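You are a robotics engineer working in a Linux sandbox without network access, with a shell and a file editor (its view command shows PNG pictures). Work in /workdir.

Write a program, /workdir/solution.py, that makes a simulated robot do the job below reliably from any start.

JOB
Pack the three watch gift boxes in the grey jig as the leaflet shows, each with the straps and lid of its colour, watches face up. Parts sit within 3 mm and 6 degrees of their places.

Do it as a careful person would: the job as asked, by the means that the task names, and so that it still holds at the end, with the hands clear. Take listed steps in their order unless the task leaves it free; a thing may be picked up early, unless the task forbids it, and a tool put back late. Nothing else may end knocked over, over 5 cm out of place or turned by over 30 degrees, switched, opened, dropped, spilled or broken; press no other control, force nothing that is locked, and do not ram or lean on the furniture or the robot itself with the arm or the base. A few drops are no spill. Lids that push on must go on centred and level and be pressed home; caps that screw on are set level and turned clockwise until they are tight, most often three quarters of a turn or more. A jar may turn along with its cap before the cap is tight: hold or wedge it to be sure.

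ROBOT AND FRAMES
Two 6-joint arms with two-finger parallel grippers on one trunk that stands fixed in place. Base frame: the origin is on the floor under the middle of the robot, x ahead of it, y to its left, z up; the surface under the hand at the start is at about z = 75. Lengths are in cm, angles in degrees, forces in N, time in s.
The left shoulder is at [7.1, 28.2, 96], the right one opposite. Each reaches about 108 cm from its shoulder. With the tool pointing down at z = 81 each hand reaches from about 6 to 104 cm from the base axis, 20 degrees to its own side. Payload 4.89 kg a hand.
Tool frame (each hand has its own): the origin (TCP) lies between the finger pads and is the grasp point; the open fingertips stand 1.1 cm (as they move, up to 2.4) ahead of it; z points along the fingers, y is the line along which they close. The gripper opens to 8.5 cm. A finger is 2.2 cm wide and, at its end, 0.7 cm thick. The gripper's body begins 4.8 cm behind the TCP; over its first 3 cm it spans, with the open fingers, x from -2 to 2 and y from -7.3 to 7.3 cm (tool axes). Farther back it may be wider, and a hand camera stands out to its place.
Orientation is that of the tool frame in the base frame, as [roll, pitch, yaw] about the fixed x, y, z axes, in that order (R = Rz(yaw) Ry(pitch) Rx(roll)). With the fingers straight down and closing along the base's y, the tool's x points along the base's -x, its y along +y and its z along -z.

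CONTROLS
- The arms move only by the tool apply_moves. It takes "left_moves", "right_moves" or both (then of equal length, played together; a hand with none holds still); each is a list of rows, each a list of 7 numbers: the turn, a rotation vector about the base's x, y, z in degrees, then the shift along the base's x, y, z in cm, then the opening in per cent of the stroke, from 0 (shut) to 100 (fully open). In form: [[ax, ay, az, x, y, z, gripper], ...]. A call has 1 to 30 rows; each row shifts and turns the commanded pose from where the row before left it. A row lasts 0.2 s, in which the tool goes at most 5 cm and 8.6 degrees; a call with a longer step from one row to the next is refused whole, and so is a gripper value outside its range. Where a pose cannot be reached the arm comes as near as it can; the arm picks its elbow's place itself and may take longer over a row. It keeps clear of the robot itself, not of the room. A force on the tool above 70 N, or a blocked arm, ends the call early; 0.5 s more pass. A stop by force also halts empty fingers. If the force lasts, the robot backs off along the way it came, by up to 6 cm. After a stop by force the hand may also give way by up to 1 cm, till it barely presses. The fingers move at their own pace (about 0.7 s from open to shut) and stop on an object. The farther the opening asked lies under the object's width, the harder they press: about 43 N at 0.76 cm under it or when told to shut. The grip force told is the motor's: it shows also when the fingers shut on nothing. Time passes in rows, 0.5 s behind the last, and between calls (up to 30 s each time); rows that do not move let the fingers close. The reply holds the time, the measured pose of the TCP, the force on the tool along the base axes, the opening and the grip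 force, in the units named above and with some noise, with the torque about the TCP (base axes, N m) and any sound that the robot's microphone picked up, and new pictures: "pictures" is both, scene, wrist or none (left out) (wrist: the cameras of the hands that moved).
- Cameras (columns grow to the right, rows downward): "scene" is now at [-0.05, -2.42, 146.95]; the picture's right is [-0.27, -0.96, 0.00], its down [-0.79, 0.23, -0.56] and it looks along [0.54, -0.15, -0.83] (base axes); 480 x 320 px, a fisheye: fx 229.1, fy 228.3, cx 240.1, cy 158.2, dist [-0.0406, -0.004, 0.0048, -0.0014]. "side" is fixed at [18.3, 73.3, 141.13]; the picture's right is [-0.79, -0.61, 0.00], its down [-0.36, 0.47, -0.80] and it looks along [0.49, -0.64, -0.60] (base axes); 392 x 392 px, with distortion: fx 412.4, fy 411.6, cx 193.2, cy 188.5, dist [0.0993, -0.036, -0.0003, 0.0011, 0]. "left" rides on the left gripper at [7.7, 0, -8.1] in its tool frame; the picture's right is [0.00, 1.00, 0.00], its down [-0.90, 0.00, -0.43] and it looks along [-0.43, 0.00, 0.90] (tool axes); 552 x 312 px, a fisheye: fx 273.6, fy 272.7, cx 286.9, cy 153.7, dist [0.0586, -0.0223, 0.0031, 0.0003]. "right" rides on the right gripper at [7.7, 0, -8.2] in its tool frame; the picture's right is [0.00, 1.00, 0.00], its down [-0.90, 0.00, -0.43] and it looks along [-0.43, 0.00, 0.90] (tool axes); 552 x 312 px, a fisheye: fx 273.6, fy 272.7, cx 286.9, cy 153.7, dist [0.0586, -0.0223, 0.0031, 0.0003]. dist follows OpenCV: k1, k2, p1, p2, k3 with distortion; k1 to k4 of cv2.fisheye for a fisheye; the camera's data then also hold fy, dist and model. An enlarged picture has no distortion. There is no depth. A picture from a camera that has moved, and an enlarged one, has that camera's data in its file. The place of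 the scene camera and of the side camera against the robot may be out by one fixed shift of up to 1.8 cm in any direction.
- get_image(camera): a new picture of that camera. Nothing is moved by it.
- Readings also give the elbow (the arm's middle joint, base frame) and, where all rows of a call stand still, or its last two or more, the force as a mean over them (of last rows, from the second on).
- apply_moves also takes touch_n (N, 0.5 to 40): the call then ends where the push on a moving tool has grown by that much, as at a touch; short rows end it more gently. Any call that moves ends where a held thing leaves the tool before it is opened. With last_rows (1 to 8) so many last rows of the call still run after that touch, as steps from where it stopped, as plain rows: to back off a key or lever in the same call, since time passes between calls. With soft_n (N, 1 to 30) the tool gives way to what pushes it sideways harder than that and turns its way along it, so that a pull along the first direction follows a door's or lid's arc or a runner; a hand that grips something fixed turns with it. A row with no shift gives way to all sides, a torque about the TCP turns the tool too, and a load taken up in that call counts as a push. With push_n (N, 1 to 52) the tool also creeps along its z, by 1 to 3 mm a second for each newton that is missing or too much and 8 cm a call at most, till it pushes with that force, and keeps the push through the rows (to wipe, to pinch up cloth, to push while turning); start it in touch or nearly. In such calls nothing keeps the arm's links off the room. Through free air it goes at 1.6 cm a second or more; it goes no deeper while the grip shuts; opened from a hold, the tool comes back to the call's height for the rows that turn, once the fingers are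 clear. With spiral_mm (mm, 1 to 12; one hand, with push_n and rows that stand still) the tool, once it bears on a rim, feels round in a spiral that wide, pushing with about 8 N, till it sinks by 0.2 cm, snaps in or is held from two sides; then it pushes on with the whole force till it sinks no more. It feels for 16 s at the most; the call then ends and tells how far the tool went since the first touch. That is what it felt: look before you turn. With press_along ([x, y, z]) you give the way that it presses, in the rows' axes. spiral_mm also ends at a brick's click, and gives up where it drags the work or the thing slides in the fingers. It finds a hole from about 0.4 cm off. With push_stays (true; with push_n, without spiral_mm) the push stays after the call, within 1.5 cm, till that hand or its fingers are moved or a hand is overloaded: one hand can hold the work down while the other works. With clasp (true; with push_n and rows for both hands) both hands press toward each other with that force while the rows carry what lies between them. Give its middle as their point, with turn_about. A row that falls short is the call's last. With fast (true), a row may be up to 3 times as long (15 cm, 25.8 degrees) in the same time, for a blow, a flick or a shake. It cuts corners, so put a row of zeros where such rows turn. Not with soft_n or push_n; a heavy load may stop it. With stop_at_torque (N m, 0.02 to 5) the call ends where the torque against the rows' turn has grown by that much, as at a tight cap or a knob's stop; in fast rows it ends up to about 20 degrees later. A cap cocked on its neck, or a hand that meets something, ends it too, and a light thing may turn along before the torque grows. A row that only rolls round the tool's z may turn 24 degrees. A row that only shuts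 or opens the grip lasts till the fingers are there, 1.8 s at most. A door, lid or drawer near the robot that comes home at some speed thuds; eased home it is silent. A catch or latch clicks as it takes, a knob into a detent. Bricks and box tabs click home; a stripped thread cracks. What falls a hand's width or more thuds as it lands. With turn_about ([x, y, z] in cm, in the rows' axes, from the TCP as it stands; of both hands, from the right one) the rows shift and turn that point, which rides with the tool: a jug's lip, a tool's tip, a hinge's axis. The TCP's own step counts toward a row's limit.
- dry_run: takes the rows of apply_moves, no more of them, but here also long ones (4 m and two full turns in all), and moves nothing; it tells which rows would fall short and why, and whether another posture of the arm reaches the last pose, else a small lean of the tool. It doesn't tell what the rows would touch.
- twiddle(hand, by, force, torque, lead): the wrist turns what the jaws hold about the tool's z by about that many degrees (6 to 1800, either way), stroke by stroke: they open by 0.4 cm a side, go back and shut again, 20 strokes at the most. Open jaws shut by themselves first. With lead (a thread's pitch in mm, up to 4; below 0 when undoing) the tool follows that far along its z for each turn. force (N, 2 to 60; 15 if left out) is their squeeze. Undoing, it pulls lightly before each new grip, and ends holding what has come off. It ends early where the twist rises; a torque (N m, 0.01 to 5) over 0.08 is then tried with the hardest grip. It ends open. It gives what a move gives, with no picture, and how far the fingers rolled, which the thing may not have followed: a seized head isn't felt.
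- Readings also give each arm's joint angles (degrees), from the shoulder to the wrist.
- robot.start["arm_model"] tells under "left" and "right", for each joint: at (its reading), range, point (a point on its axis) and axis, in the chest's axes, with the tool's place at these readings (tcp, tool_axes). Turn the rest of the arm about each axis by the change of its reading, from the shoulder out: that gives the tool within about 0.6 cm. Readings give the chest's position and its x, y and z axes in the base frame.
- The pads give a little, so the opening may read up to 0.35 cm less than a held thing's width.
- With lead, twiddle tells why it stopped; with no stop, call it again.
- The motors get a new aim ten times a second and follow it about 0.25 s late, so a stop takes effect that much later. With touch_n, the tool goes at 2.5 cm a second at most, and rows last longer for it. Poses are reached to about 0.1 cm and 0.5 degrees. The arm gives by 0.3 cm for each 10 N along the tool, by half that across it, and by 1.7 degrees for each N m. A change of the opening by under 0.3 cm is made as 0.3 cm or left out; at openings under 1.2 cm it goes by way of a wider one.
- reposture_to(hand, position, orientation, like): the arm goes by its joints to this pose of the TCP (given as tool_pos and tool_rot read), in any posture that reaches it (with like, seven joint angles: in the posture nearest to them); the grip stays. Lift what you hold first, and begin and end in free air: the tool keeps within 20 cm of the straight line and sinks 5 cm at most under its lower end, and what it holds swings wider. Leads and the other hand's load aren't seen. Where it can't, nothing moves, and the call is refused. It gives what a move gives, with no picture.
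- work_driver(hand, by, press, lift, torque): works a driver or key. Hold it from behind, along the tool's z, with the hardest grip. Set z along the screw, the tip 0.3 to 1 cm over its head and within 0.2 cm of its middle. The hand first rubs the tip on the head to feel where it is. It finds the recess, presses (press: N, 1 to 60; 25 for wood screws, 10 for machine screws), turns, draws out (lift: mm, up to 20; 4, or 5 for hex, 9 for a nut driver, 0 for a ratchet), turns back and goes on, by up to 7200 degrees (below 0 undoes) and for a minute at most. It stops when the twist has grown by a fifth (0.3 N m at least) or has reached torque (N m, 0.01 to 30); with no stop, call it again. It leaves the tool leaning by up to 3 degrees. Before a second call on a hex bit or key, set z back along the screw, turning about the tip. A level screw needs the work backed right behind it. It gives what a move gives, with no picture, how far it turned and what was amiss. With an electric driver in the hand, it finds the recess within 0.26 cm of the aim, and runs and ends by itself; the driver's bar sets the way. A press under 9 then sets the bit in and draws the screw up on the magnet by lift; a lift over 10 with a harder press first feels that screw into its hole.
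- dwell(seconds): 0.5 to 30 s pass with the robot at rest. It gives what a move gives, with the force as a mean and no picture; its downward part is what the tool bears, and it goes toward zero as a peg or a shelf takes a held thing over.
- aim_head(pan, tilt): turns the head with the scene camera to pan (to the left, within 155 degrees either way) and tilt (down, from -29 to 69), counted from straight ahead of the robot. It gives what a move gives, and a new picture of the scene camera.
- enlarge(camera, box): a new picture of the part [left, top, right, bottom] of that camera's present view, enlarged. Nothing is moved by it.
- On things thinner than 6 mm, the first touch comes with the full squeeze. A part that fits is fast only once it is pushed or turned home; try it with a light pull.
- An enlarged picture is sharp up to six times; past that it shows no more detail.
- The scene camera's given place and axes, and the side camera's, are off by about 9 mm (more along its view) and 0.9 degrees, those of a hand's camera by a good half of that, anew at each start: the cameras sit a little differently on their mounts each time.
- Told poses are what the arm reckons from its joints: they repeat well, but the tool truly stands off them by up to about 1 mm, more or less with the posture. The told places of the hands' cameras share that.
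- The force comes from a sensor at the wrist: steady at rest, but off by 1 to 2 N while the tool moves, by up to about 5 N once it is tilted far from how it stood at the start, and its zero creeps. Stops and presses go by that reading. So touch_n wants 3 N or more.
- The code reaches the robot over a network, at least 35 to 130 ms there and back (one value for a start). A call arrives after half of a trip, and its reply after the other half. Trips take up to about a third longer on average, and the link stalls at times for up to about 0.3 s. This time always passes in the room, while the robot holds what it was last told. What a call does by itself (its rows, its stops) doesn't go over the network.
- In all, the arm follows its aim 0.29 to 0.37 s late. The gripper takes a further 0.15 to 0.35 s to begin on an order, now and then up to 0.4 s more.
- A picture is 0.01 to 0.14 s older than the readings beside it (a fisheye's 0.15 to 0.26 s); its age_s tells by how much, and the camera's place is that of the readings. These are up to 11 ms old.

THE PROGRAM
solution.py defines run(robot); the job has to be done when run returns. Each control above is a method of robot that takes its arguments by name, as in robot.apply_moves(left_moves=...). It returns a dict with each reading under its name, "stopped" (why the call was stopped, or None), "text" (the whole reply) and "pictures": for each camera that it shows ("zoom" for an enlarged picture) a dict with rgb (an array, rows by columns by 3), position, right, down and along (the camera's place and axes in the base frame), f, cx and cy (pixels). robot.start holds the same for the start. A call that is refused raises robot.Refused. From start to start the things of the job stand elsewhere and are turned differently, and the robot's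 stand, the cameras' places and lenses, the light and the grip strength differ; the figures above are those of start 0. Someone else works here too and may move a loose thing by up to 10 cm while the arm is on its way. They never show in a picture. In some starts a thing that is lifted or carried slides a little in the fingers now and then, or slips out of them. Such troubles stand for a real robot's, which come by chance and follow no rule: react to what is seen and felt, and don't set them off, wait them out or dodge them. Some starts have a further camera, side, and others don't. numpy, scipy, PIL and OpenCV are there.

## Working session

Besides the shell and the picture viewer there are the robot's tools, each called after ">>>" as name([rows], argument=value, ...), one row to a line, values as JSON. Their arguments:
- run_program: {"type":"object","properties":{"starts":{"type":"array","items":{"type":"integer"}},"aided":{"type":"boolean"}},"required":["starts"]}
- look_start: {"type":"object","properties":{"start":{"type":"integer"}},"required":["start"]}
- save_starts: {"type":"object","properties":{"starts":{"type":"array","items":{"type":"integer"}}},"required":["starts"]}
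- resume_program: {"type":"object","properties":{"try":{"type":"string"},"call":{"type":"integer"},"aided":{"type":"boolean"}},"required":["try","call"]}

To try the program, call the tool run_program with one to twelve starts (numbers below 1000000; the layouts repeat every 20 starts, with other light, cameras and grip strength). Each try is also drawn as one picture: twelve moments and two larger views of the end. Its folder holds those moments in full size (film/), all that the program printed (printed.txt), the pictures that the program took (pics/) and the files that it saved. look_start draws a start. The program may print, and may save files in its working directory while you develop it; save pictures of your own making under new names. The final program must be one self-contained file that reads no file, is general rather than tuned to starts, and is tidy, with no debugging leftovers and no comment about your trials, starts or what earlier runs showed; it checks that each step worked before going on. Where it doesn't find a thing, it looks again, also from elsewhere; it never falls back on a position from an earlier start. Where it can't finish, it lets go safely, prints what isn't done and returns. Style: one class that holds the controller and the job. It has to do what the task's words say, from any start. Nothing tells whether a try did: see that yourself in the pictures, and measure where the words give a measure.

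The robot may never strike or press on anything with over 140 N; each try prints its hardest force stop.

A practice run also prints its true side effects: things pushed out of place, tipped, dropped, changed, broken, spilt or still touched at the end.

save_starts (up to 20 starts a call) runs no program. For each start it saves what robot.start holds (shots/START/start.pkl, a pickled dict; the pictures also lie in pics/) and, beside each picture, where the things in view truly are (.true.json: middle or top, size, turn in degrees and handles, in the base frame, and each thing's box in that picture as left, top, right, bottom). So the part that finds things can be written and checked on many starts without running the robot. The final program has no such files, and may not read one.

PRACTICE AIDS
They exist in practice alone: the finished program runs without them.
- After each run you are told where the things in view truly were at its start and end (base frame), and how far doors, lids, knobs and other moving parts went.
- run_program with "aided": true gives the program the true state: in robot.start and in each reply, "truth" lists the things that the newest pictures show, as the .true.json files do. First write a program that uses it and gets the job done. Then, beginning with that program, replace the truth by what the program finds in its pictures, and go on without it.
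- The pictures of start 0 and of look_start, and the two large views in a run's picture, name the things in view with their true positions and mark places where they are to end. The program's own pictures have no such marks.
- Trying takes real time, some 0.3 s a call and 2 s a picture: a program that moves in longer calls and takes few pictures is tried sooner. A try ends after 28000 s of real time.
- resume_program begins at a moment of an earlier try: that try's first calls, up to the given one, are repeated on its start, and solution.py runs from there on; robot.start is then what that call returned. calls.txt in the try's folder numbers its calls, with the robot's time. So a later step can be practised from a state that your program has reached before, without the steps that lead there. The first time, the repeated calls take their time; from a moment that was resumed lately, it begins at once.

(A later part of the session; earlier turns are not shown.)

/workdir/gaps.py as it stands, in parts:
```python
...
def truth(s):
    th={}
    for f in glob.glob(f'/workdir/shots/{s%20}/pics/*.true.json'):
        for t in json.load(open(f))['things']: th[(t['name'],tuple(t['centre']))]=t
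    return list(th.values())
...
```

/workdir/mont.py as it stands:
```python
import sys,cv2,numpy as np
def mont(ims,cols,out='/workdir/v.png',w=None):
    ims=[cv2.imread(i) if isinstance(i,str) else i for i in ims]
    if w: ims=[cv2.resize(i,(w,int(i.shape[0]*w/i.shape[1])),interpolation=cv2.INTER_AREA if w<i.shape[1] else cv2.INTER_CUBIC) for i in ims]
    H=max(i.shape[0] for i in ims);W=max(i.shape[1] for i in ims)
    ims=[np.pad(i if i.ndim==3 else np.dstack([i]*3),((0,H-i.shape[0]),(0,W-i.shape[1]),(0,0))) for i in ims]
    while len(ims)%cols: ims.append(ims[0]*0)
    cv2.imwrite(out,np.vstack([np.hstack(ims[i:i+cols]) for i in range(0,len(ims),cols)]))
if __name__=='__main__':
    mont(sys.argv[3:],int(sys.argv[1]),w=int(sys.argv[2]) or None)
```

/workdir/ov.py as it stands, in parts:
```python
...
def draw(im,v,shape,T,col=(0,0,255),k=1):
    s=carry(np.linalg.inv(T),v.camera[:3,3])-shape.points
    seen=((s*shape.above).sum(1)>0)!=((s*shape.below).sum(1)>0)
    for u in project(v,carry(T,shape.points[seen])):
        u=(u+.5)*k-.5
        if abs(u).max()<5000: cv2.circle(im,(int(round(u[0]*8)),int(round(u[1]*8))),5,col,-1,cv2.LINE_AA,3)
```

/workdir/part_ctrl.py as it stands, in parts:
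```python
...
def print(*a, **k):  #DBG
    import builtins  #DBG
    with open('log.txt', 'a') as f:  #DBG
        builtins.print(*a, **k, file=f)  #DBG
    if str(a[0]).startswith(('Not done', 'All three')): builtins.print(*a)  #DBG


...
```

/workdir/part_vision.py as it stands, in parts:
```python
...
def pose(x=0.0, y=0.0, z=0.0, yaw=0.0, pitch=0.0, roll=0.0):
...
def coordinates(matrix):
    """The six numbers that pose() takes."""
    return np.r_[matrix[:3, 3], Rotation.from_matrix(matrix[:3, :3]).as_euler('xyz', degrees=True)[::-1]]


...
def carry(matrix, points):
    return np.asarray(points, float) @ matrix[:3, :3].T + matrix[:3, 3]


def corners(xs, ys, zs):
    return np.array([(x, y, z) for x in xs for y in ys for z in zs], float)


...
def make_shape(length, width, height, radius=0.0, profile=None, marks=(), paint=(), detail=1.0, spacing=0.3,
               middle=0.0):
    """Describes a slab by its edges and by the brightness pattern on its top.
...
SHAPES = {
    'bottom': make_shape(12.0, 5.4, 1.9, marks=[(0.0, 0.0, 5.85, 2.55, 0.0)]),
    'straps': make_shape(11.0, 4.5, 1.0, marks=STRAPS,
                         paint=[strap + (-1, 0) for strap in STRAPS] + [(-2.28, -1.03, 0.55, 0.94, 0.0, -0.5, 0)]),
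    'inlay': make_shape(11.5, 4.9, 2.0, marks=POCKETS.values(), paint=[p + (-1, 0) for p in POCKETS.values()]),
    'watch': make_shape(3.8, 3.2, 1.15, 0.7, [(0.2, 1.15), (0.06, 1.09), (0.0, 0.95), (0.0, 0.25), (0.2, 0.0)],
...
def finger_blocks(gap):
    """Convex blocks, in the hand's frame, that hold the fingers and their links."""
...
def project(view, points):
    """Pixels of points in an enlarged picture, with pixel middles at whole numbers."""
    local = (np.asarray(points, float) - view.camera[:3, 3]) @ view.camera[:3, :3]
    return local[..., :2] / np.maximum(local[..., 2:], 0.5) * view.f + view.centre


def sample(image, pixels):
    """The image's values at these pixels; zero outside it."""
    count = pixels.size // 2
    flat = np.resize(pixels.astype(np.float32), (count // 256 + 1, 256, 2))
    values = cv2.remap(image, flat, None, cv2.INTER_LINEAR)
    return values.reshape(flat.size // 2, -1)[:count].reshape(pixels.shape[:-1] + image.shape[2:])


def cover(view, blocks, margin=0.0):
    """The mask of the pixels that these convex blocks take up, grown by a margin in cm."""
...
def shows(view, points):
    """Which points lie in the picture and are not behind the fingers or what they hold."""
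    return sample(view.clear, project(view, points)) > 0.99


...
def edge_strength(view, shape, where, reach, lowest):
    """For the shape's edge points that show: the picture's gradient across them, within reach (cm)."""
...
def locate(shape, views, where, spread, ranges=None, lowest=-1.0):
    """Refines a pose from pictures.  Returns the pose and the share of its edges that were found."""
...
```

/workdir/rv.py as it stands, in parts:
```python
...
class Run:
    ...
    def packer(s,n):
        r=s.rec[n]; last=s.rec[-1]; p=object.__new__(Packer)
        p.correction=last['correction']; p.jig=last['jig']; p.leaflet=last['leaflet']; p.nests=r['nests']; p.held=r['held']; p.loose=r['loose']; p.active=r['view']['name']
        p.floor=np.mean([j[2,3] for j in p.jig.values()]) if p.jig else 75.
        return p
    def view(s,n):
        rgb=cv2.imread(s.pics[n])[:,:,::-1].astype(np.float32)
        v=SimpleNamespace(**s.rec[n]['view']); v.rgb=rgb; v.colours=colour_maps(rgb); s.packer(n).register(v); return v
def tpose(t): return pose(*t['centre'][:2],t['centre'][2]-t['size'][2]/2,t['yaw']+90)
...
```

```bash
cd /workdir && cat rv.py build.py tfind2.py gaps.py; ls runs runs/011_start3 runs/011_start3/pics | head -80
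```

```text
"""Loads the views of a debug run."""
import pickle,glob,sys,json,os
sys.path.insert(0,'/workdir')
import solution as S
from solution import *
from mont import mont
from ov import show,classes,draw
np.set_printoptions(suppress=True,linewidth=200,precision=2)
del print
class Run:
    def __init__(s,name):
        s.dir=glob.glob(f'/workdir/runs/{name}*')[0]; s.rec=[None]
        with open(s.dir+'/views.pkl','rb') as f:
            while True:
                try: s.rec.append(pickle.load(f))
                except EOFError: break
        s.pics=[None]+sorted(glob.glob(s.dir+'/pics/*_zoom.png'),key=lambda f:int(os.path.basename(f).split('_')[0]))
        s.start=int(s.dir.split('start')[-1].split('_')[0])
    def __len__(s): return min(len(s.rec),len(s.pics))
    def packer(s,n):
        r=s.rec[n]; last=s.rec[-1]; p=object.__new__(Packer)
        p.correction=last['correction']; p.jig=last['jig']; p.leaflet=last['leaflet']; p.nests=r['nests']; p.held=r['held']; p.loose=r['loose']; p.active=r['view']['name']
        p.floor=np.mean([j[2,3] for j in p.jig.values()]) if p.jig else 75.
        return p
    def view(s,n):
        rgb=cv2.imread(s.pics[n])[:,:,::-1].astype(np.float32)
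        v=SimpleNamespace(**s.rec[n]['view']); v.rgb=rgb; v.colours=colour_maps(rgb); s.packer(n).register(v); return v
def tpose(t): return pose(*t['centre'][:2],t['centre'][2]-t['size'][2]/2,t['yaw']+90)
def rect(v,T,z,hx,hy,s=0.01,grid=.5):
    # top view in the part's frame: x up, y left
    X,Y=np.meshgrid(np.arange(hx,-hx,-s),np.arange(hy,-hy,-s),indexing='ij')
    im=sample(v.rgb,project(v,carry(T,np.stack([X,Y,X*0+z],-1))))[:,:,::-1]
    im=(255*(im/255)**.6).astype(np.uint8).copy()
    if grid:
        for x in np.arange(-np.floor(hx),hx,grid):
            r=int(round((hx-x)/s)); im[min(r,len(im)-1),::5]=(0,0,255); cv2.putText(im,'%g'%x,(0,r),0,.4,(0,255,255))
        for y in np.arange(-np.floor(hy),hy,grid):
            k=int(round((hy-y)/s)); im[::5,min(k,im.shape[1]-1)]=(0,0,255); cv2.putText(im,'%g'%y,(k,10),0,.4,(0,255,255))
    return im
import sys
s=''.join(open(f'/workdir/part_{n}.py').read() for n in('vision','find','ctrl'))
if 'dbg' not in sys.argv:
    s='\n'.join(l for l in s.split('\n') if '#DBG' not in l)
    while '\n\n\n\n' in s: s=s.replace('\n\n\n\n','\n\n\n')
open('/workdir/solution.py','w').write(s); compile(s,'solution.py','exec')
from rv import *
from gaps import truth
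import time
def check(R,ns):
    T=truth(R.start); hit={i:[] for i in range(len(T))}; extra=[]; t0=time.time()
    for n in ns:
        v=R.view(n); p=R.packer(30)
        for q in find_parts(v,carry(v.hand,(4,0,0))[:2],30,p.floor):
            if not p.on_table(q.pose[:3,3]): continue
            d=[np.hypot(*(q.pose[:2,3]-t['centre'][:2])) for t in T]; i=int(np.argmin(d)); nm=T[i]['name']
            ok=d[i]<1 and {'straps':'strap'}.get(q.kind,q.kind) in nm and (not q.colour or q.colour in nm)
            dy=wrap(coordinates(q.pose)[3]-T[i]['yaw']-90)
            if ok and q.kind in('straps','inlay','watch') and abs(dy)>8: ok=False
            if ok: hit[i].append(round(q.score,2))
            else: extra.append((n,q.kind,q.colour,*q.pose[:2,3].round(1).tolist(),round(q.support,2),round(q.match,2),nm if d[i]<4 else ''))
    print(R.dir[-12:],'%.1fs/view'%((time.time()-t0)/len(ns)),'missed',[(T[i]['name'],T[i]['centre'][:2]) for i in hit if not hit[i]],'hits',sum(map(len,hit.values())),'weakest',sorted(max(h) for h in hit.values() if h)[:3])
    for e in extra: print('  ',e)
if __name__=='__main__':
    for name in sys.argv[1:]: check(Run(name),list(range(1,13))+[18])
import json,glob,numpy as np
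def truth(s):
    th={}
    for f in glob.glob(f'/workdir/shots/{s%20}/pics/*.true.json'):
        for t in json.load(open(f))['things']: th[(t['name'],tuple(t['centre']))]=t
    return list(th.values())
def outline(t):
    a=np.radians(t['yaw']);R=np.array([[np.cos(a),-np.sin(a)],[np.sin(a),np.cos(a)]]);w,l=np.array(t['size'][:2])/2
    u=np.linspace(-1,1,40)
    P=np.vstack([np.c_[u*w,u*0+l],np.c_[u*w,u*0-l],np.c_[u*0+w,u*l],np.c_[u*0-w,u*l]])
    if 'charger' in t['name']: P=P/np.linalg.norm(P,axis=1)[:,None]*w
    return P@R.T+t['centre'][:2]
if __name__=='__main__':
  for s in range(20):
    T=truth(s);O=[outline(t) for t in T]
    g=sorted((round(float(np.linalg.norm(O[i][:,None]-O[j],axis=2).min()),1),T[i]['name'][-6:],T[j]['name'][-6:]) for i in range(len(T)) for j in range(i))
    r=max((round(float(np.hypot(t['centre'][0]-6,abs(t['centre'][1])-42))),t['name'][-6:],t['centre'][:2]) for t in T)
    print(s,g[:2],r)
runs:
002_start1
003_start1
004_start1
005_start1
006_start1
007_start20
007_start21
007_start22
008_start1
009_start2
010_start1
011_start3
011_start5

runs/011_start3:
calls.txt
film
film.png
log.txt
pics
printed.txt
solution.py
views.pkl

runs/011_start3/pics:
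000_left.json
000_left.png
000_right.json
000_right.png
000_scene.json
000_scene.png
000_side.json
000_side.png
006_zoom.json
006_zoom.png
008_zoom.json
008_zoom.png
010_zoom.json
010_zoom.png
013_zoom.json
013_zoom.png
015_zoom.json
015_zoom.png
017_zoom.json
017_zoom.png
021_zoom.json
021_zoom.png
023_zoom.json
023_zoom.png
026_zoom.json
026_zoom.png
028_zoom.json
028_zoom.png
030_zoom.json
030_zoom.png
033_zoom.json
033_zoom.png
035_zoom.json
035_zoom.png
038_zoom.json
038_zoom.png
041_zoom.json
041_zoom.png
043_zoom.json
043_zoom.png
046_zoom.json
046_zoom.png
055_zoom.json
055_zoom.png
058_zoom.json
058_zoom.png
061_zoom.json
061_zoom.png
063_zoom.json
063_zoom.png
066_zoom.json
066_zoom.png
074_zoom.json
074_zoom.png
```

View /workdir/start0/pics/000_scene.png

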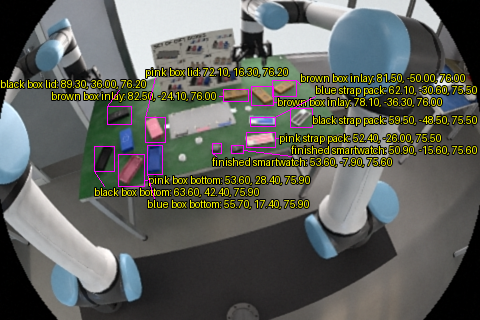

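```bash
cd /workdir && cat runs/011_start3/log.txt | cut -c1-260 | head -70; cat ov.py mont.py
```

```text
   [v1]   [v2]   [v3]   [v4]   [v5]   [v6]   [v7]   [v8]   [v9]   [v10]   [v11]   [v12]fixtures [77.5  0.4 75.   0.   0.   0. ] [92.7 -1.3 75.   2.   0.   0. ]
   [v13]   [v14]   [v15]   [v16]   [v17]calibration right [ 0.04  0.42 -0.47 -0.08 -0.26  0.28 -0.08 -0.34  0.06] 0.93 [77.47  0.06 75.11  0.06  0.    0.  ]
   [v18]   [v19]   [v20]   [v21]   [v22]calibration left [-0.42  0.21 -0.17  0.12 -0.12 -0.01 -0.07 -0.29  0.05] 0.92 [77.48  0.11 75.05  0.05  0.    0.  ]
leaflet [92.9 -1.6 75.1  1.3  0.   0. ] 18 strpin(62,-24) inl(82,-46) strblu(64,-33) cha(57,12) lidblu(82,35) lidpin(78,21) strbla(61,-43) cha(89,-12) inl(80,-21) wat(59,-6) wat(61,-17) inl(87,-34) cha(54,-35) wat(62,4) lidbla(89,44) botpin(68,50) botbla(61,31
bottom black 102.9
   [v23]   seen left [61.4  31.19 75.08 -1.19] 0.63 0.7 grasp (0, 0, 0) 6.5 -0.8
   [v24]   [v25]   grip 5.36 6.4 [-0.02  0.17 -2.83  0.37 -0.1  -0.  ] 0.45 [-0.5, -0.1, 0.6]
   [v26]   held [ 0.01 -0.03 -0.09] 0.65 slid [-0.   -0.03  0.04 -0.12  0.17 -0.13] 0.71 6.3
   down [-0.   -0.01  0.14  0.1   0.07 -0.13] short 0 True [-0.5, 0.1, 0.0] 6.1
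   [v27]   inspect [ 0.06 -0.03 -0.12 -0.04  0.18  2.27] 0.66 0.7
bottom pink 146.3
   [v28]   seen left [ 68.22  49.64  75.08 141.96] 0.72 0.7 grasp (180, 0, 0) 6.5 -0.4
   [v29]   [v30]   grip 5.36 5.4 [  0.03   0.14  -2.77 179.82   0.1    0.2 ] 0.51 [-0.2, 0.4, 0.6]
   [v31]   held [-0.05 -0.01 -0.  ] 0.55 slid [-0.08  0.05 -0.17  0.06  0.6   0.1 ] 0.68 5.2
   down [ 0.03 -0.02 -0.1   0.03 -0.1  -0.1 ] short 0 False [-0.2, 0.3, 0.3] 4.8
   [v32]   inspect [ 0.08 -0.06 -0.1  -0.02 -0.06 -0.04] 0.75 0.7
bottom blue 171.0
   [v33]   seen left [63.62 13.68 75.08 97.88] 0.63 0.7 grasp (180, 0, 0) 6.5 0.1
   [v34]   seen left [63.56 13.7  75.08 97.84] 0.71 0.7 grasp (180, 0, 0) 6.5 0.1
   [v35]   [v36]   grip 5.36 5.2 [  -0.05   -0.07   -2.85 -179.88    0.1     0.4 ] 0.49 [-0.1, -0.2, 0.2]
   [v37]   held [ 0.02 -0.06 -0.05] 0.45 slid [-0.21 -0.09 -0.48  0.69  4.18 -0.33] 0.53 5.1
   down [ 0.05 -0.02 -0.19 -0.01  0.23  0.29] short 0 False [-0.5, 0.1, 1.0] 5.5
   [v38]   inspect [ 0.08 -0.   -0.14 -0.03 -0.25  0.01] 0.73 0.7
straps black 196.6
   [v39]   part not there
   [v40]   round []
straps black 208.3
   [v41]   [v42]   [v43]   [v44]   [v45]   [v46]   [v47]   [v48]   [v49]   [v50]   [v51]   [v52]   [v53]   [v54]   [v55]   [v56]   [v57]   [v58]   [v59]   [v60]   [v61]   [v62]   [v63]   [v64]   [v65]   [v66]   [v67]   [v68]   [v69]   [v70]   [v71]   [v72]   [
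from part_vision import *
import json,glob
from mont import mont
def mkview(f,gap=8.5,cal=np.zeros(6)):
    j=json.load(open(f.replace('.png','.json')));rgb=cv2.imread(f)[:,:,::-1].astype(np.float32)
    cam=np.eye(4);cam[:3,:3]=Rotation.from_matrix(np.c_[j['right'],j['down'],j['along']]).as_matrix();cam[:3,3]=j['position']
    M=np.eye(4);M[:3,:3]=np.c_[[0,1,0],[.903,0,.4295],[.4295,0,-.903]];M[:3,3]=(-7.7,0,8.1)
    v=SimpleNamespace(rgb=rgb,camera=cam@pose(*cal),told=cam,f=j['f'],centre=np.array([j['cx'],j['cy']])-.5,hand=cam@np.linalg.inv(M),colours=colour_maps(rgb))
    v.clear=(~cover(v,[carry(v.hand,b) for b in finger_blocks(gap)],.35)).astype(np.float32)
    return v
def show(v): 
    im=v.rgb[:,:,::-1].astype(np.uint8).copy()
    c,_=cv2.findContours((v.clear<.5).astype(np.uint8),0,1);cv2.drawContours(im,c,-1,(0,255,255),1);return im
def classes(v):
    col={'green':(0,90,0),'blue':(255,60,0),'pink':(180,100,255),'brown':(0,130,200),'white':(255,255,255),'black':(0,0,0)}
    return np.clip(sum(v.colours[k][...,None]*np.array(c) for k,c in col.items()),0,255).astype(np.uint8)
def draw(im,v,shape,T,col=(0,0,255),k=1):
    s=carry(np.linalg.inv(T),v.camera[:3,3])-shape.points
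    seen=((s*shape.above).sum(1)>0)!=((s*shape.below).sum(1)>0)
    for u in project(v,carry(T,shape.points[seen])):
        u=(u+.5)*k-.5
        if abs(u).max()<5000: cv2.circle(im,(int(round(u[0]*8)),int(round(u[1]*8))),5,col,-1,cv2.LINE_AA,3)
import sys,cv2,numpy as np
def mont(ims,cols,out='/workdir/v.png',w=None):
    ims=[cv2.imread(i) if isinstance(i,str) else i for i in ims]
    if w: ims=[cv2.resize(i,(w,int(i.shape[0]*w/i.shape[1])),interpolation=cv2.INTER_AREA if w<i.shape[1] else cv2.INTER_CUBIC) for i in ims]
    H=max(i.shape[0] for i in ims);W=max(i.shape[1] for i in ims)
    ims=[np.pad(i if i.ndim==3 else np.dstack([i]*3),((0,H-i.shape[0]),(0,W-i.shape[1]),(0,0))) for i in ims]
    while len(ims)%cols: ims.append(ims[0]*0)
    cv2.imwrite(out,np.vstack([np.hstack(ims[i:i+cols]) for i in range(0,len(ims),cols)]))
if __name__=='__main__':
    mont(sys.argv[3:],int(sys.argv[1]),w=int(sys.argv[2]) or None)
```

```bash
cd /workdir && cat > t1.py <<'E'
from rv import *
R=Run('011_start3')
ims=[]
for n in (39,40,41,42):
    v=R.view(n); ims.append(v.rgb[:,:,::-1].astype(np.uint8).copy())
cv2.imwrite('v.png',np.vstack([np.hstack(ims[:2]),np.hstack(ims[2:])]))
print([ (t['name'],t['centre'],t['yaw']) for t in R.rec[39]['truth']])
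E
python3 t1.py
```

```text
[('black box bottom', [77.5, 9.4, 76.5], -90.0), ('black strap pack', [60.6, -43.0, 75.5], -77.0), ('brown box inlay', [80.0, -21.3, 76.0], -69.0), ('finished smartwatch', [61.0, -17.1, 75.6], -146.0), ('round white charger', [57.0, 11.8, 75.5], 137.0), ('black box lid', [88.8, 44.3, 76.2], -84.0), ('pink box bottom', [77.5, 0.0, 76.5], 90.0), ('pink strap pack', [62.3, -23.9, 75.5], -91.0), ('brown box inlay', [87.2, -33.9, 76.0], 114.0), ('finished smartwatch', [58.9, -5.6, 75.6], -8.0), ('round white charger', [88.7, -12.3, 75.5], 38.0), ('pink box lid', [78.3, 21.2, 76.2], -88.0), ('blue box bottom', [77.5, -9.5, 76.5], 90.0), ('blue strap pack', [63.6, -33.2, 75.5], -105.0), ('brown box inlay', [81.8, -46.4, 76.0], -41.0), ('finished smartwatch', [61.7, 3.6, 75.6], -91.0)]
```

View /workdir/v.png

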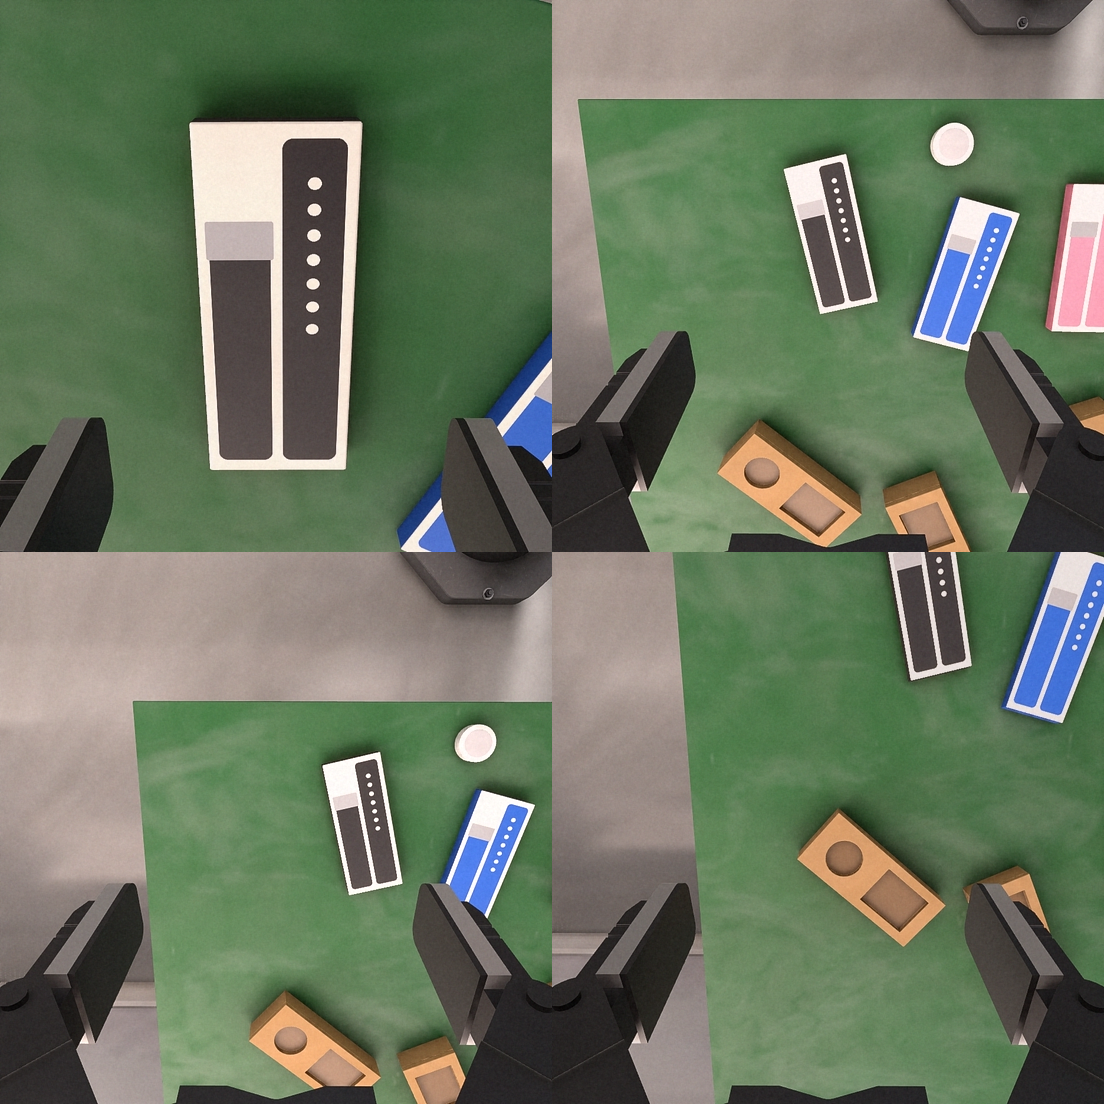

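```bash
cd /workdir && cat > t1.py <<'E'
from rv import *
from gaps import truth
for name in ('011_start3','011_start5','009'):
  R=Run(name)
  for n in list(range(1,13))+([39,40,41] if name=='011_start3' else []):
    v=R.view(n)
    out=[]
    for t in truth(R.start):
        if 'black' not in t['name'] and 'charger' not in t['name']: continue
        T=tpose(t)
        k={'black strap pack':'straps','black box lid':'lid','black box bottom':'bottom','round white charger':'charger'}[t['name']]
        P={'straps':corners((0,1,2,3),(-1,-0.8),(1,)),'lid':corners((-4,4,-5,5),(-1,0,1),(2.4,)),'bottom':corners((-2,2,0),(-1,0,1),(.2,)),'charger':corners((-.5,.5),(-.5,.5),(1,))}[k]
        P=carry(T,P)
        if shows(v,P).all():
            c=sample(v.rgb,project(v,P)).mean(0); l=np.log(c+8)
            out.append('%s %s (%.2f %.2f)'%(k,c.round().astype(int),l[0]-l[1],l[2]-l[1]))
    # fingers
    m=cover(v,[carry(v.hand,b) for b in finger_blocks(v.gap)])
    m=cv2.erode(m.astype(np.uint8),np.ones((21,21)))>0
    c=np.median(v.rgb[m],0); l=np.log(c+8)
    print(name[-3:],n,'green %.2f'%v.colours['green'].mean(),'fing',c,'(%.2f %.2f)'%(l[0]-l[1],l[2]-l[1]),*out)
E
python3 t1.py
```

```text
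rt3 1 green 0.20 fing [32. 35. 38.] (-0.07 0.07)
rt3 2 green 0.39 fing [37. 39. 41.] (-0.04 0.04) bottom [51 49 51] (0.04 0.03) lid [60 58 61] (0.03 0.04)
rt3 3 green 0.52 fing [33. 35. 37.] (-0.05 0.05) lid [61 59 62] (0.02 0.04)
rt3 4 green 0.49 fing [32. 34. 34.] (-0.05 0.00) bottom [43 42 44] (0.02 0.05) charger [217 214 217] (0.01 0.01)
rt3 5 green 0.44 fing [38. 39. 41.] (-0.02 0.04) bottom [46 44 47] (0.03 0.05) charger [215 214 219] (0.00 0.02)
rt3 6 green 0.21 fing [44. 47. 47.] (-0.06 0.00) bottom [49 47 48] (0.04 0.03) charger [218 217 221] (0.00 0.02)
rt3 7 green 0.19 fing [45. 42. 42.] (0.06 0.00) straps [97 85 82] (0.12 -0.03)
rt3 8 green 0.38 fing [45. 41. 40.] (0.08 -0.02) straps [79 69 68] (0.12 -0.01)
rt3 9 green 0.52 fing [47. 45. 42.] (0.04 -0.06) straps [81 72 73] (0.11 0.01)
rt3 10 green 0.49 fing [36. 34. 35.] (0.05 0.02) charger [214 197 194] (0.08 -0.02)
rt3 11 green 0.41 fing [40. 38. 38.] (0.04 0.00) straps [81 71 70] (0.12 -0.01) charger [230 210 208] (0.09 -0.01)
rt3 12 green 0.20 fing [47. 44. 45.] (0.06 0.02) charger [221 204 202] (0.08 -0.01)
rt3 39 green 0.71 fing [67. 62. 56.] (0.07 -0.09) straps [80 70 69] (0.12 -0.01)
rt3 40 green 0.50 fing [45. 42. 42.] (0.06 0.00) straps [86 75 74] (0.12 -0.01)
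rt3 41 green 0.38 fing [47. 44. 43.] (0.06 -0.02) straps [88 77 76] (0.12 -0.01)
rt5 1 green 0.18 fing [54. 60. 64.] (-0.09 0.06)
rt5 2 green 0.35 fing [56. 60. 63.] (-0.06 0.04) bottom [59 60 64] (-0.02 0.05)
rt5 3 green 0.50 fing [49. 53. 56.] (-0.07 0.05) lid [69 72 77] (-0.04 0.06)
rt5 4 green 0.58 fing [42. 47. 46.] (-0.10 -0.02) bottom [51 52 55] (-0.01 0.04) charger [255 255 255] (0.00 0.00) lid [56 58 63] (-0.04 0.07)
rt5 5 green 0.47 fing [47. 51. 52.] (-0.07 0.02) bottom [51 52 54] (-0.01 0.04) charger [255 255 255] (0.00 -0.00)
rt5 6 green 0.21 fing [55. 59. 59.] (-0.06 0.00) bottom [69 68 70] (0.01 0.02)
rt5 7 green 0.23 fing [90. 88. 85.] (0.02 -0.03) straps [131 125 125] (0.04 -0.00)
rt5 8 green 0.46 fing [94. 92. 88.] (0.02 -0.04) straps [97 93 95] (0.04 0.02)
rt5 9 green 0.61 fing [84. 87. 81.] (-0.03 -0.07)
rt5 10 green 0.51 fing [49. 51. 49.] (-0.03 -0.03) charger [242 237 238] (0.02 0.00)
rt5 11 green 0.47 fing [66. 65. 62.] (0.01 -0.04) charger [254 253 254] (0.00 0.00) charger [254 254 254] (-0.00 0.00)
rt5 12 green 0.22 fing [57. 56. 53.] (0.02 -0.05)
009 1 green 0.31 fing [40. 43. 48.] (-0.06 0.09) bottom [42 41 46] (0.02 0.09)
009 2 green 0.49 fing [46. 50. 55.] (-0.07 0.08) bottom [39 39 44] (-0.01 0.10)
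009 3 green 0.44 fing [38. 41. 45.] (-0.06 0.08) lid [46 48 55] (-0.02 0.12)
009 4 green 0.47 fing [91. 89. 91.] (0.02 0.02) lid [43 45 51] (-0.02 0.12)
009 5 green 0.58 fing [53. 71. 58.] (-0.26 -0.18) bottom [43 43 50] (-0.01 0.12) lid [48 50 57] (-0.04 0.12)
009 6 green 0.38 fing [52. 61. 58.] (-0.14 -0.04) bottom [42 41 46] (0.01 0.10) charger [243 241 252] (0.01 0.05)
009 7 green 0.40 fing [84. 83. 80.] (0.01 -0.03) straps [92 89 91] (0.03 0.02)
009 8 green 0.60 fing [105. 102. 100.] (0.03 -0.02) straps [71 68 72] (0.03 0.05)
009 9 green 0.48 fing [84. 84. 85.] (0.00 0.01)
009 10 green 0.29 fing [65. 66. 66.] (-0.01 0.00)
009 11 green 0.45 fing [68. 68. 67.] (0.00 -0.01) charger [232 230 234] (0.01 0.02)
009 12 green 0.40 fing [79. 77. 75.] (0.02 -0.02) charger [234 232 237] (0.01 0.02) charger [236 233 239] (0.01 0.02)
```

```bash
cd /workdir && cat > t1.py <<'E'
from rv import *
from gaps import truth
for name in ('011_start3','011_start5','009','008'):
  R=Run(name)
  for n in (13,14,15,16,18,19,20,21):
    v=R.view(n); p=R.packer(n)
    P=carry(p.jig[v.name],corners(np.linspace(-5,5,11),(-13.5,-9.5,-4.75,0,4.75,9.5,13.5),(.6,)))
    P=P[shows(v,P)]
    c=np.median(sample(v.rgb,project(v,P)),0); l=np.log(c)
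    g=np.median(v.rgb[(v.colours['green']>.9)&(v.clear>.5)],0); lg=np.log(g)
    print(name[-3:],n,v.name,c.round(),'(%.3f %.3f)'%(l[0]-l[1],l[2]-l[1]),'green',g,'(%.2f %.2f)'%(lg[0]-lg[1],lg[2]-lg[1]))
E
python3 t1.py
```

```text
rt3 13 right [167. 154. 151.] (0.084 -0.017) green [59. 90. 56.] (-0.42 -0.47)
rt3 14 right [181. 167. 164.] (0.079 -0.018) green [62. 96. 60.] (-0.44 -0.47)
rt3 15 right [183. 169. 165.] (0.080 -0.022) green [ 68. 102.  65.] (-0.41 -0.45)
rt3 16 right [201. 186. 183.] (0.080 -0.014) green [ 72. 107.  68.] (-0.40 -0.45)
rt3 18 left [185. 184. 187.] (0.005 0.019) green [ 66. 110.  72.] (-0.51 -0.42)
rt3 19 left [166. 165. 166.] (0.007 0.010) green [56. 95. 61.] (-0.53 -0.44)
rt3 20 left [183. 182. 184.] (0.007 0.013) green [ 68. 111.  73.] (-0.49 -0.42)
rt3 21 left [209. 207. 210.] (0.009 0.014) green [ 76. 121.  81.] (-0.47 -0.40)
rt5 13 right [205. 200. 200.] (0.025 -0.004) green [ 66. 111.  69.] (-0.52 -0.48)
rt5 14 right [222. 217. 215.] (0.023 -0.007) green [ 64. 113.  69.] (-0.57 -0.49)
rt5 15 right [194. 189. 187.] (0.026 -0.009) green [ 61. 107.  65.] (-0.56 -0.50)
rt5 16 right [198. 193. 192.] (0.027 -0.003) green [ 68. 109.  71.] (-0.47 -0.43)
rt5 18 left [214. 213. 212.] (0.003 -0.005) green [ 68. 118.  74.] (-0.55 -0.47)
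rt5 19 left [221. 220. 219.] (0.005 -0.004) green [ 63. 115.  70.] (-0.60 -0.50)
rt5 20 left [229. 228. 226.] (0.004 -0.007) green [ 73. 129.  80.] (-0.57 -0.48)
rt5 21 left [228. 227. 225.] (0.004 -0.006) green [ 74. 125.  79.] (-0.52 -0.46)
009 13 right [181. 180. 184.] (0.007 0.019) green [ 61. 100.  67.] (-0.49 -0.40)
009 14 right [185. 184. 187.] (0.007 0.016) green [ 63. 100.  69.] (-0.46 -0.37)
009 15 right [184. 183. 187.] (0.006 0.021) green [ 66. 109.  72.] (-0.50 -0.41)
009 16 right [195. 191. 195.] (0.017 0.020) green [ 64. 101.  69.] (-0.46 -0.38)
009 18 left [178. 178. 186.] (0.005 0.044) green [60. 99. 68.] (-0.50 -0.38)
009 19 left [191. 191. 199.] (0.000 0.040) green [ 66. 104.  75.] (-0.45 -0.33)
009 20 left [191. 190. 198.] (0.005 0.045) green [ 70. 113.  78.] (-0.48 -0.37)
009 21 left [193. 192. 200.] (0.004 0.041) green [ 67. 105.  74.] (-0.45 -0.35)
008 13 right [167. 175. 188.] (-0.043 0.070) green [ 51. 104.  68.] (-0.71 -0.42)
008 14 right [154. 162. 173.] (-0.046 0.067) green [46. 94. 62.] (-0.71 -0.42)
008 15 right [145. 150. 161.] (-0.033 0.073) green [47. 95. 63.] (-0.70 -0.41)
008 16 right [156. 164. 174.] (-0.051 0.059) green [49. 90. 64.] (-0.61 -0.34)
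008 18 left [166. 173. 188.] (-0.039 0.083) green [ 51. 105.  70.] (-0.72 -0.41)
008 19 left [174. 181. 196.] (-0.042 0.081) green [ 55. 111.  75.] (-0.70 -0.39)
008 20 left [164. 170. 185.] (-0.037 0.084) green [ 53. 107.  72.] (-0.70 -0.40)
008 21 left [159. 166. 181.] (-0.043 0.085) green [50. 93. 66.] (-0.62 -0.34)
```

```bash
cd /workdir && cat > t1.py <<'E'
from rv import *
R=Run('011_start3')
ims=[]
for n in (25,26,30,31,36,37):
    v=R.view(n); im=(255*(v.rgb[:,:,::-1]/255)**.7).astype(np.uint8).copy(); ims.append(im)
mont(ims,3)
E
python3 t1.py; grep -n "falls\|short\|Short" runs/011_start5/calls.txt | head; sed -n 1,12p runs/011_start5/calls.txt | cut -c1-300; grep -n "SHORT\|STOP" runs/011_start5/log.txt | cut -c1-250 | head
```

```text
1 1.5 s apply_moves
2 3.0 s apply_moves
3 5.2 s apply_moves
4 8.1 s apply_moves
5 8.2 s enlarge
6 10.5 s apply_moves
7 10.6 s enlarge
8 12.9 s apply_moves
9 13.0 s enlarge
10 15.7 s apply_moves
11 15.8 s enlarge
12 18.0 s apply_moves
3:   [v18]   [v19]   [v20]   SHORT left [ 77.17 -14.3   85.03] [76.72, -12.74, 94.93]
27:   SHORT left [47.98 48.05 97.96] [77.47, -14.39, 89.57]
30:   SHORT right [80.81  4.52 82.01] [73.03, -21.1, 81.91]
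33:   SHORT right [77.13  4.5  80.91] [73.02, -21.1, 81.92]
34:   SHORT right [80.82  4.5  82.32] [72.99, -21.13, 82.18]
37:   SHORT right [77.19  4.47 80.98] [72.94, -21.06, 82.21]
38:   SHORT right [80.84  4.44 82.31] [73.0, -21.03, 82.25]
41:   SHORT right [77.3   4.47 80.95] [73.0, -21.03, 82.25]
42:   SHORT right [80.8   4.47 82.35] [72.95, -21.07, 82.29]
45:   SHORT right [77.15  4.43 80.89] [72.95, -21.07, 82.29]
```

View /workdir/v.png

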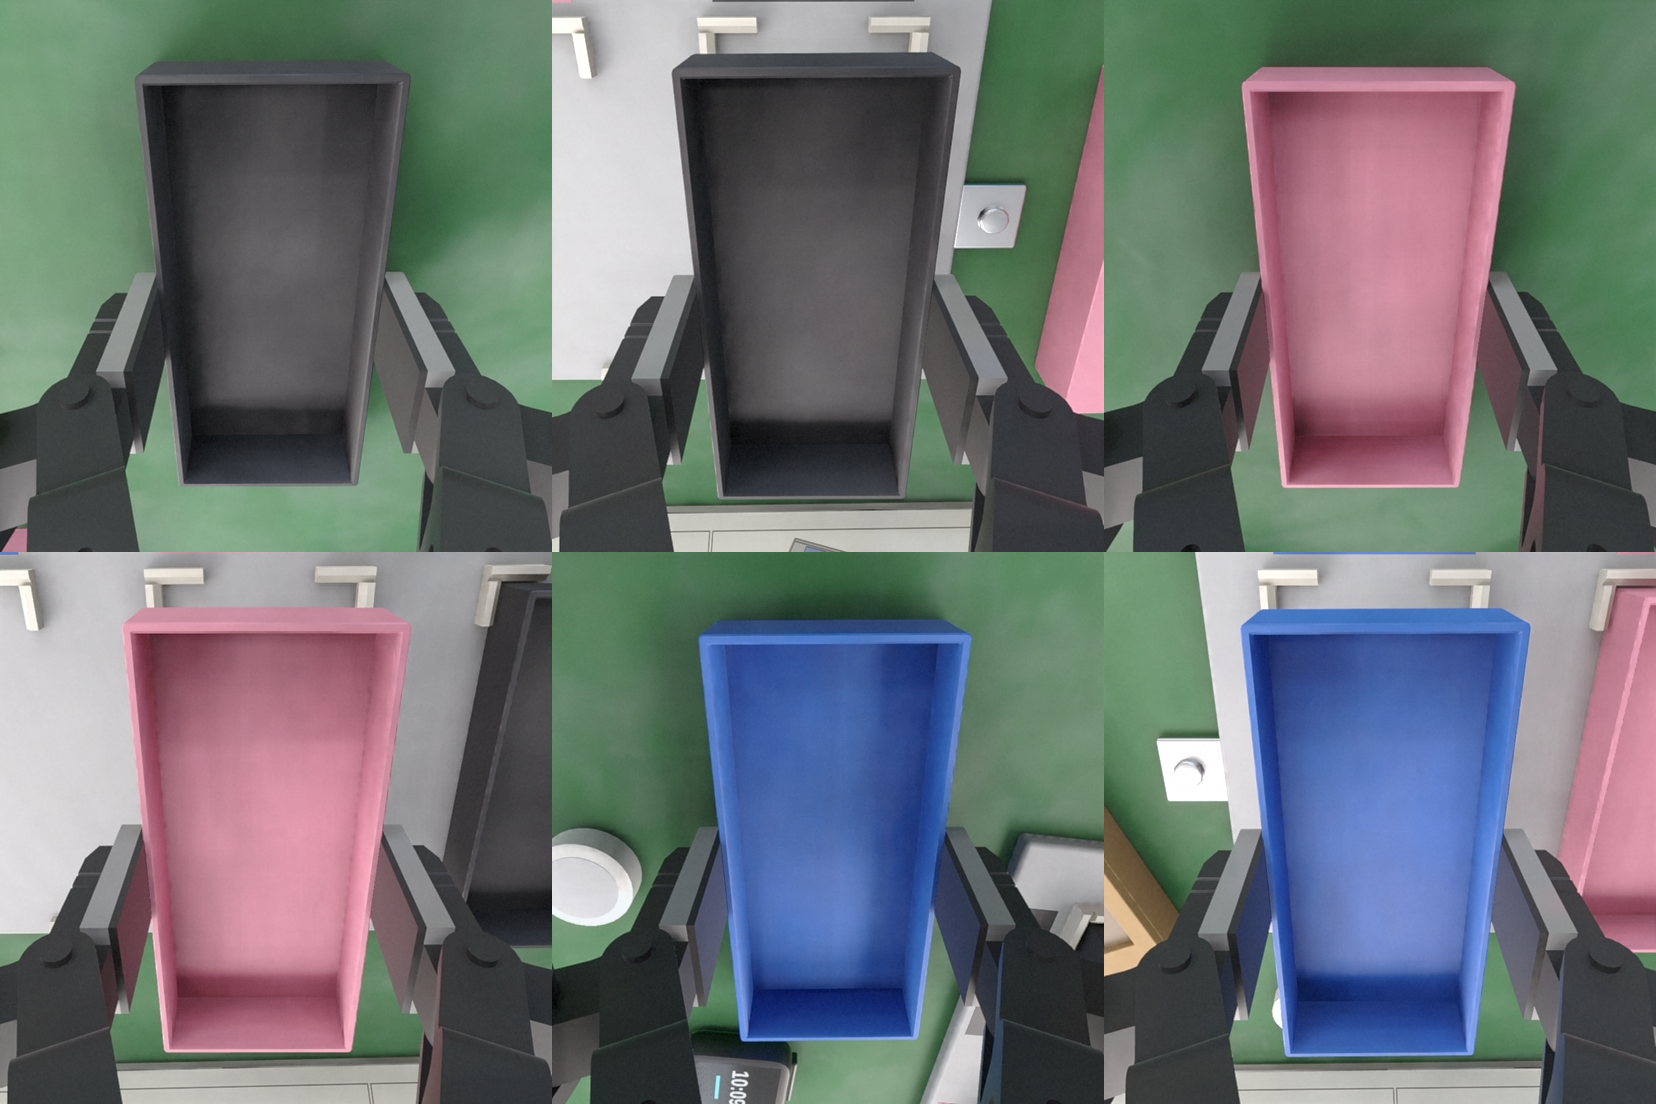

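```bash
cd /workdir && cat > t1.py <<'E'
from rv import *
from gaps import truth
print({t['name']:t['size'] for t in truth(3)})
R=Run('011_start3')
def fitdims(R,ns,T0,mk,d0,sd,zs=0):
    views=[R.view(n) for n in ns]
    d=np.array(d0,float); T=T0
    for it in range(6):
        sh=mk(d); T,s=locate(sh,views,T,(.2,.2,zs,1,0,0),(.3,.3,0,1,0,0) if it==0 else None)
        rows=[];rhs=[]
        for v in views:
            sight=carry(np.linalg.inv(T),v.camera[:3,3])-sh.points
            seen=((sight*sh.above).sum(1)>0)!=((sight*sh.below).sum(1)>0)
            seen&=(sh.points[:,2]>=-1)&shows(v,carry(T,sh.points))
            cut=edge_strength(v,sh,T,.15,-1)
            w=.04*cut.scale
            lik=cut.strength*np.exp(-.5*(cut.places/w)**2); b=np.arange(len(lik)),lik.argmax(1)
            m=cut.places[b]; ww=lik[b]
            J=[]
            for k in range(len(d)):
                s2=mk(d+1e-3*np.eye(len(d))[k]); J.append(((project(v,carry(T,s2.points[seen]))-cut.pixels)*cut.across).sum(1)/1e-3)
            for k in (0,1,3):
                J.append(((project(v,carry(T@pose(*1e-3*np.eye(6)[k]),cut.points))-cut.pixels)*cut.across).sum(1)/1e-3)
            rows.append(np.array(J).T*np.sqrt(ww)[:,None]); rhs.append(m*np.sqrt(ww))
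        A=np.vstack(rows); r=np.concatenate(rhs)
        x=np.linalg.solve(A.T@A+np.diag([1/s**2 for s in sd]+[0,0,0]),A.T@r); d=d+x[:len(d)]
    return d,T,s,np.sqrt(((r-A@x)**2).mean())
def box(d):
    sh=make_shape(12,5.4,1.9)
    sh.points=sh.points*np.array([d[0]/12,d[1]/5.4,(d[2]-d[3])/1.9])+(0,0,d[3]); return sh
if __name__=='__main__':
  for name,sets in (('011_start3',((23,24,25),(28,29,30),(33,34,35,36))),('011_start5',((23,24,25),(28,29,30),))):
    R=Run(name)
    for ns in sets:
        p=R.packer(ns[-1]); v=R.view(ns[-1])
        part=min(p.loose,key=lambda q:np.linalg.norm(q.pose[:2,3]-v.hand[:2,3]))
        T=part.pose.copy(); T[2,3]=p.jig[v.name][2,3]
        d,T,s,e=fitdims(R,ns,T,box,(12,5.4,1.9,0),(1,1,1,1))
        print(name,ns,part.kind,part.colour,d,coordinates(T),s,e)
E
python3 t1.py
```

```text
{'black box bottom': [5.4, 12.0, 1.9], 'black strap pack': [4.5, 11.0, 1.0], 'brown box inlay': [4.9, 11.5, 2.0], 'finished smartwatch': [3.3, 4.2, 1.1], 'round white charger': [2.8, 2.8, 1.0], 'black box lid': [5.4, 12.0, 2.4], 'pink box bottom': [5.4, 12.0, 1.9], 'pink strap pack': [4.5, 11.0, 1.0], 'pink box lid': [5.4, 12.0, 2.4], 'blue box bottom': [5.4, 12.0, 1.9], 'blue strap pack': [4.5, 11.0, 1.0]}
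011_start3 (23, 24, 25) bottom black [12.2   5.47  1.61 -0.33] [61.5  31.18 75.05 -0.95  0.    0.  ] 0.5333142704705967 0.5857286382546257
011_start3 (28, 29, 30) bottom pink [11.97  5.4   1.92  0.05] [ 68.23  49.66  75.05 141.83   0.     0.  ] 0.708327289230844 0.5989609576042721
011_start3 (33, 34, 35, 36) bottom blue [12.    5.41  1.88  0.  ] [63.59 13.69 75.05 97.85  0.    0.  ] 0.7632954953846908 0.5439217860582004
011_start5 (23, 24, 25) bottom black [12.2   5.37  1.83  0.7 ] [60.07 25.05 75.08 16.92  0.    0.  ] 0.6478418380412945 0.3618187981665141Traceback (most recent call last):
  File "/workdir/t1.py", line 38, in <module>
    d,T,s,e=fitdims(R,ns,T,box,(12,5.4,1.9,0),(1,1,1,1))
            ~~~~~~~^^^^^^^^^^^^^^^^^^^^^^^^^^^^^^^^^^^^^
  File "/workdir/t1.py", line 16, in fitdims
    w=.04*cut.scale
          ^^^^^^^^^
AttributeError: 'NoneType' object has no attribute 'scale'
```

```bash
cd /workdir && cat > t2.py <<'E'
from rv import *
R=Run('011_start3')
ims=[]
for n,m in ((25,26),(26,27),(37,38)):
    v=R.view(n); 
    g=R.rec[m if n==25 else n]['held'].grip
    T=v.hand@g
    im=cv2.resize((255*(v.rgb[:,:,::-1]/255)**.6).astype(np.uint8),None,fx=3,fy=3,interpolation=cv2.INTER_CUBIC)
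    draw(im,v,SHAPES['bottom'],T,k=3)
    ims+= [im[120:420,330:1330],im[1300:1600,330:1330]]
    print(coordinates(g),v.gap,coordinates(v.hand))
mont(ims,2,w=800)
E
python3 t2.py
```

```text
[-0.02  0.17 -2.83  0.37 -0.1  -0.  ] 5.36 [61.4  31.19 77.92 -1.12  0.1   0.03]
[-0.02  0.17 -2.83  0.37 -0.1  -0.  ] 5.36 [77.48  9.45 82.31 -0.01 -0.07  0.05]
[  -0.05   -0.07   -2.85 -179.88    0.1     0.4 ] 5.36 [77.46 -9.32 82.33  0.1  -0.16  0.03]
```

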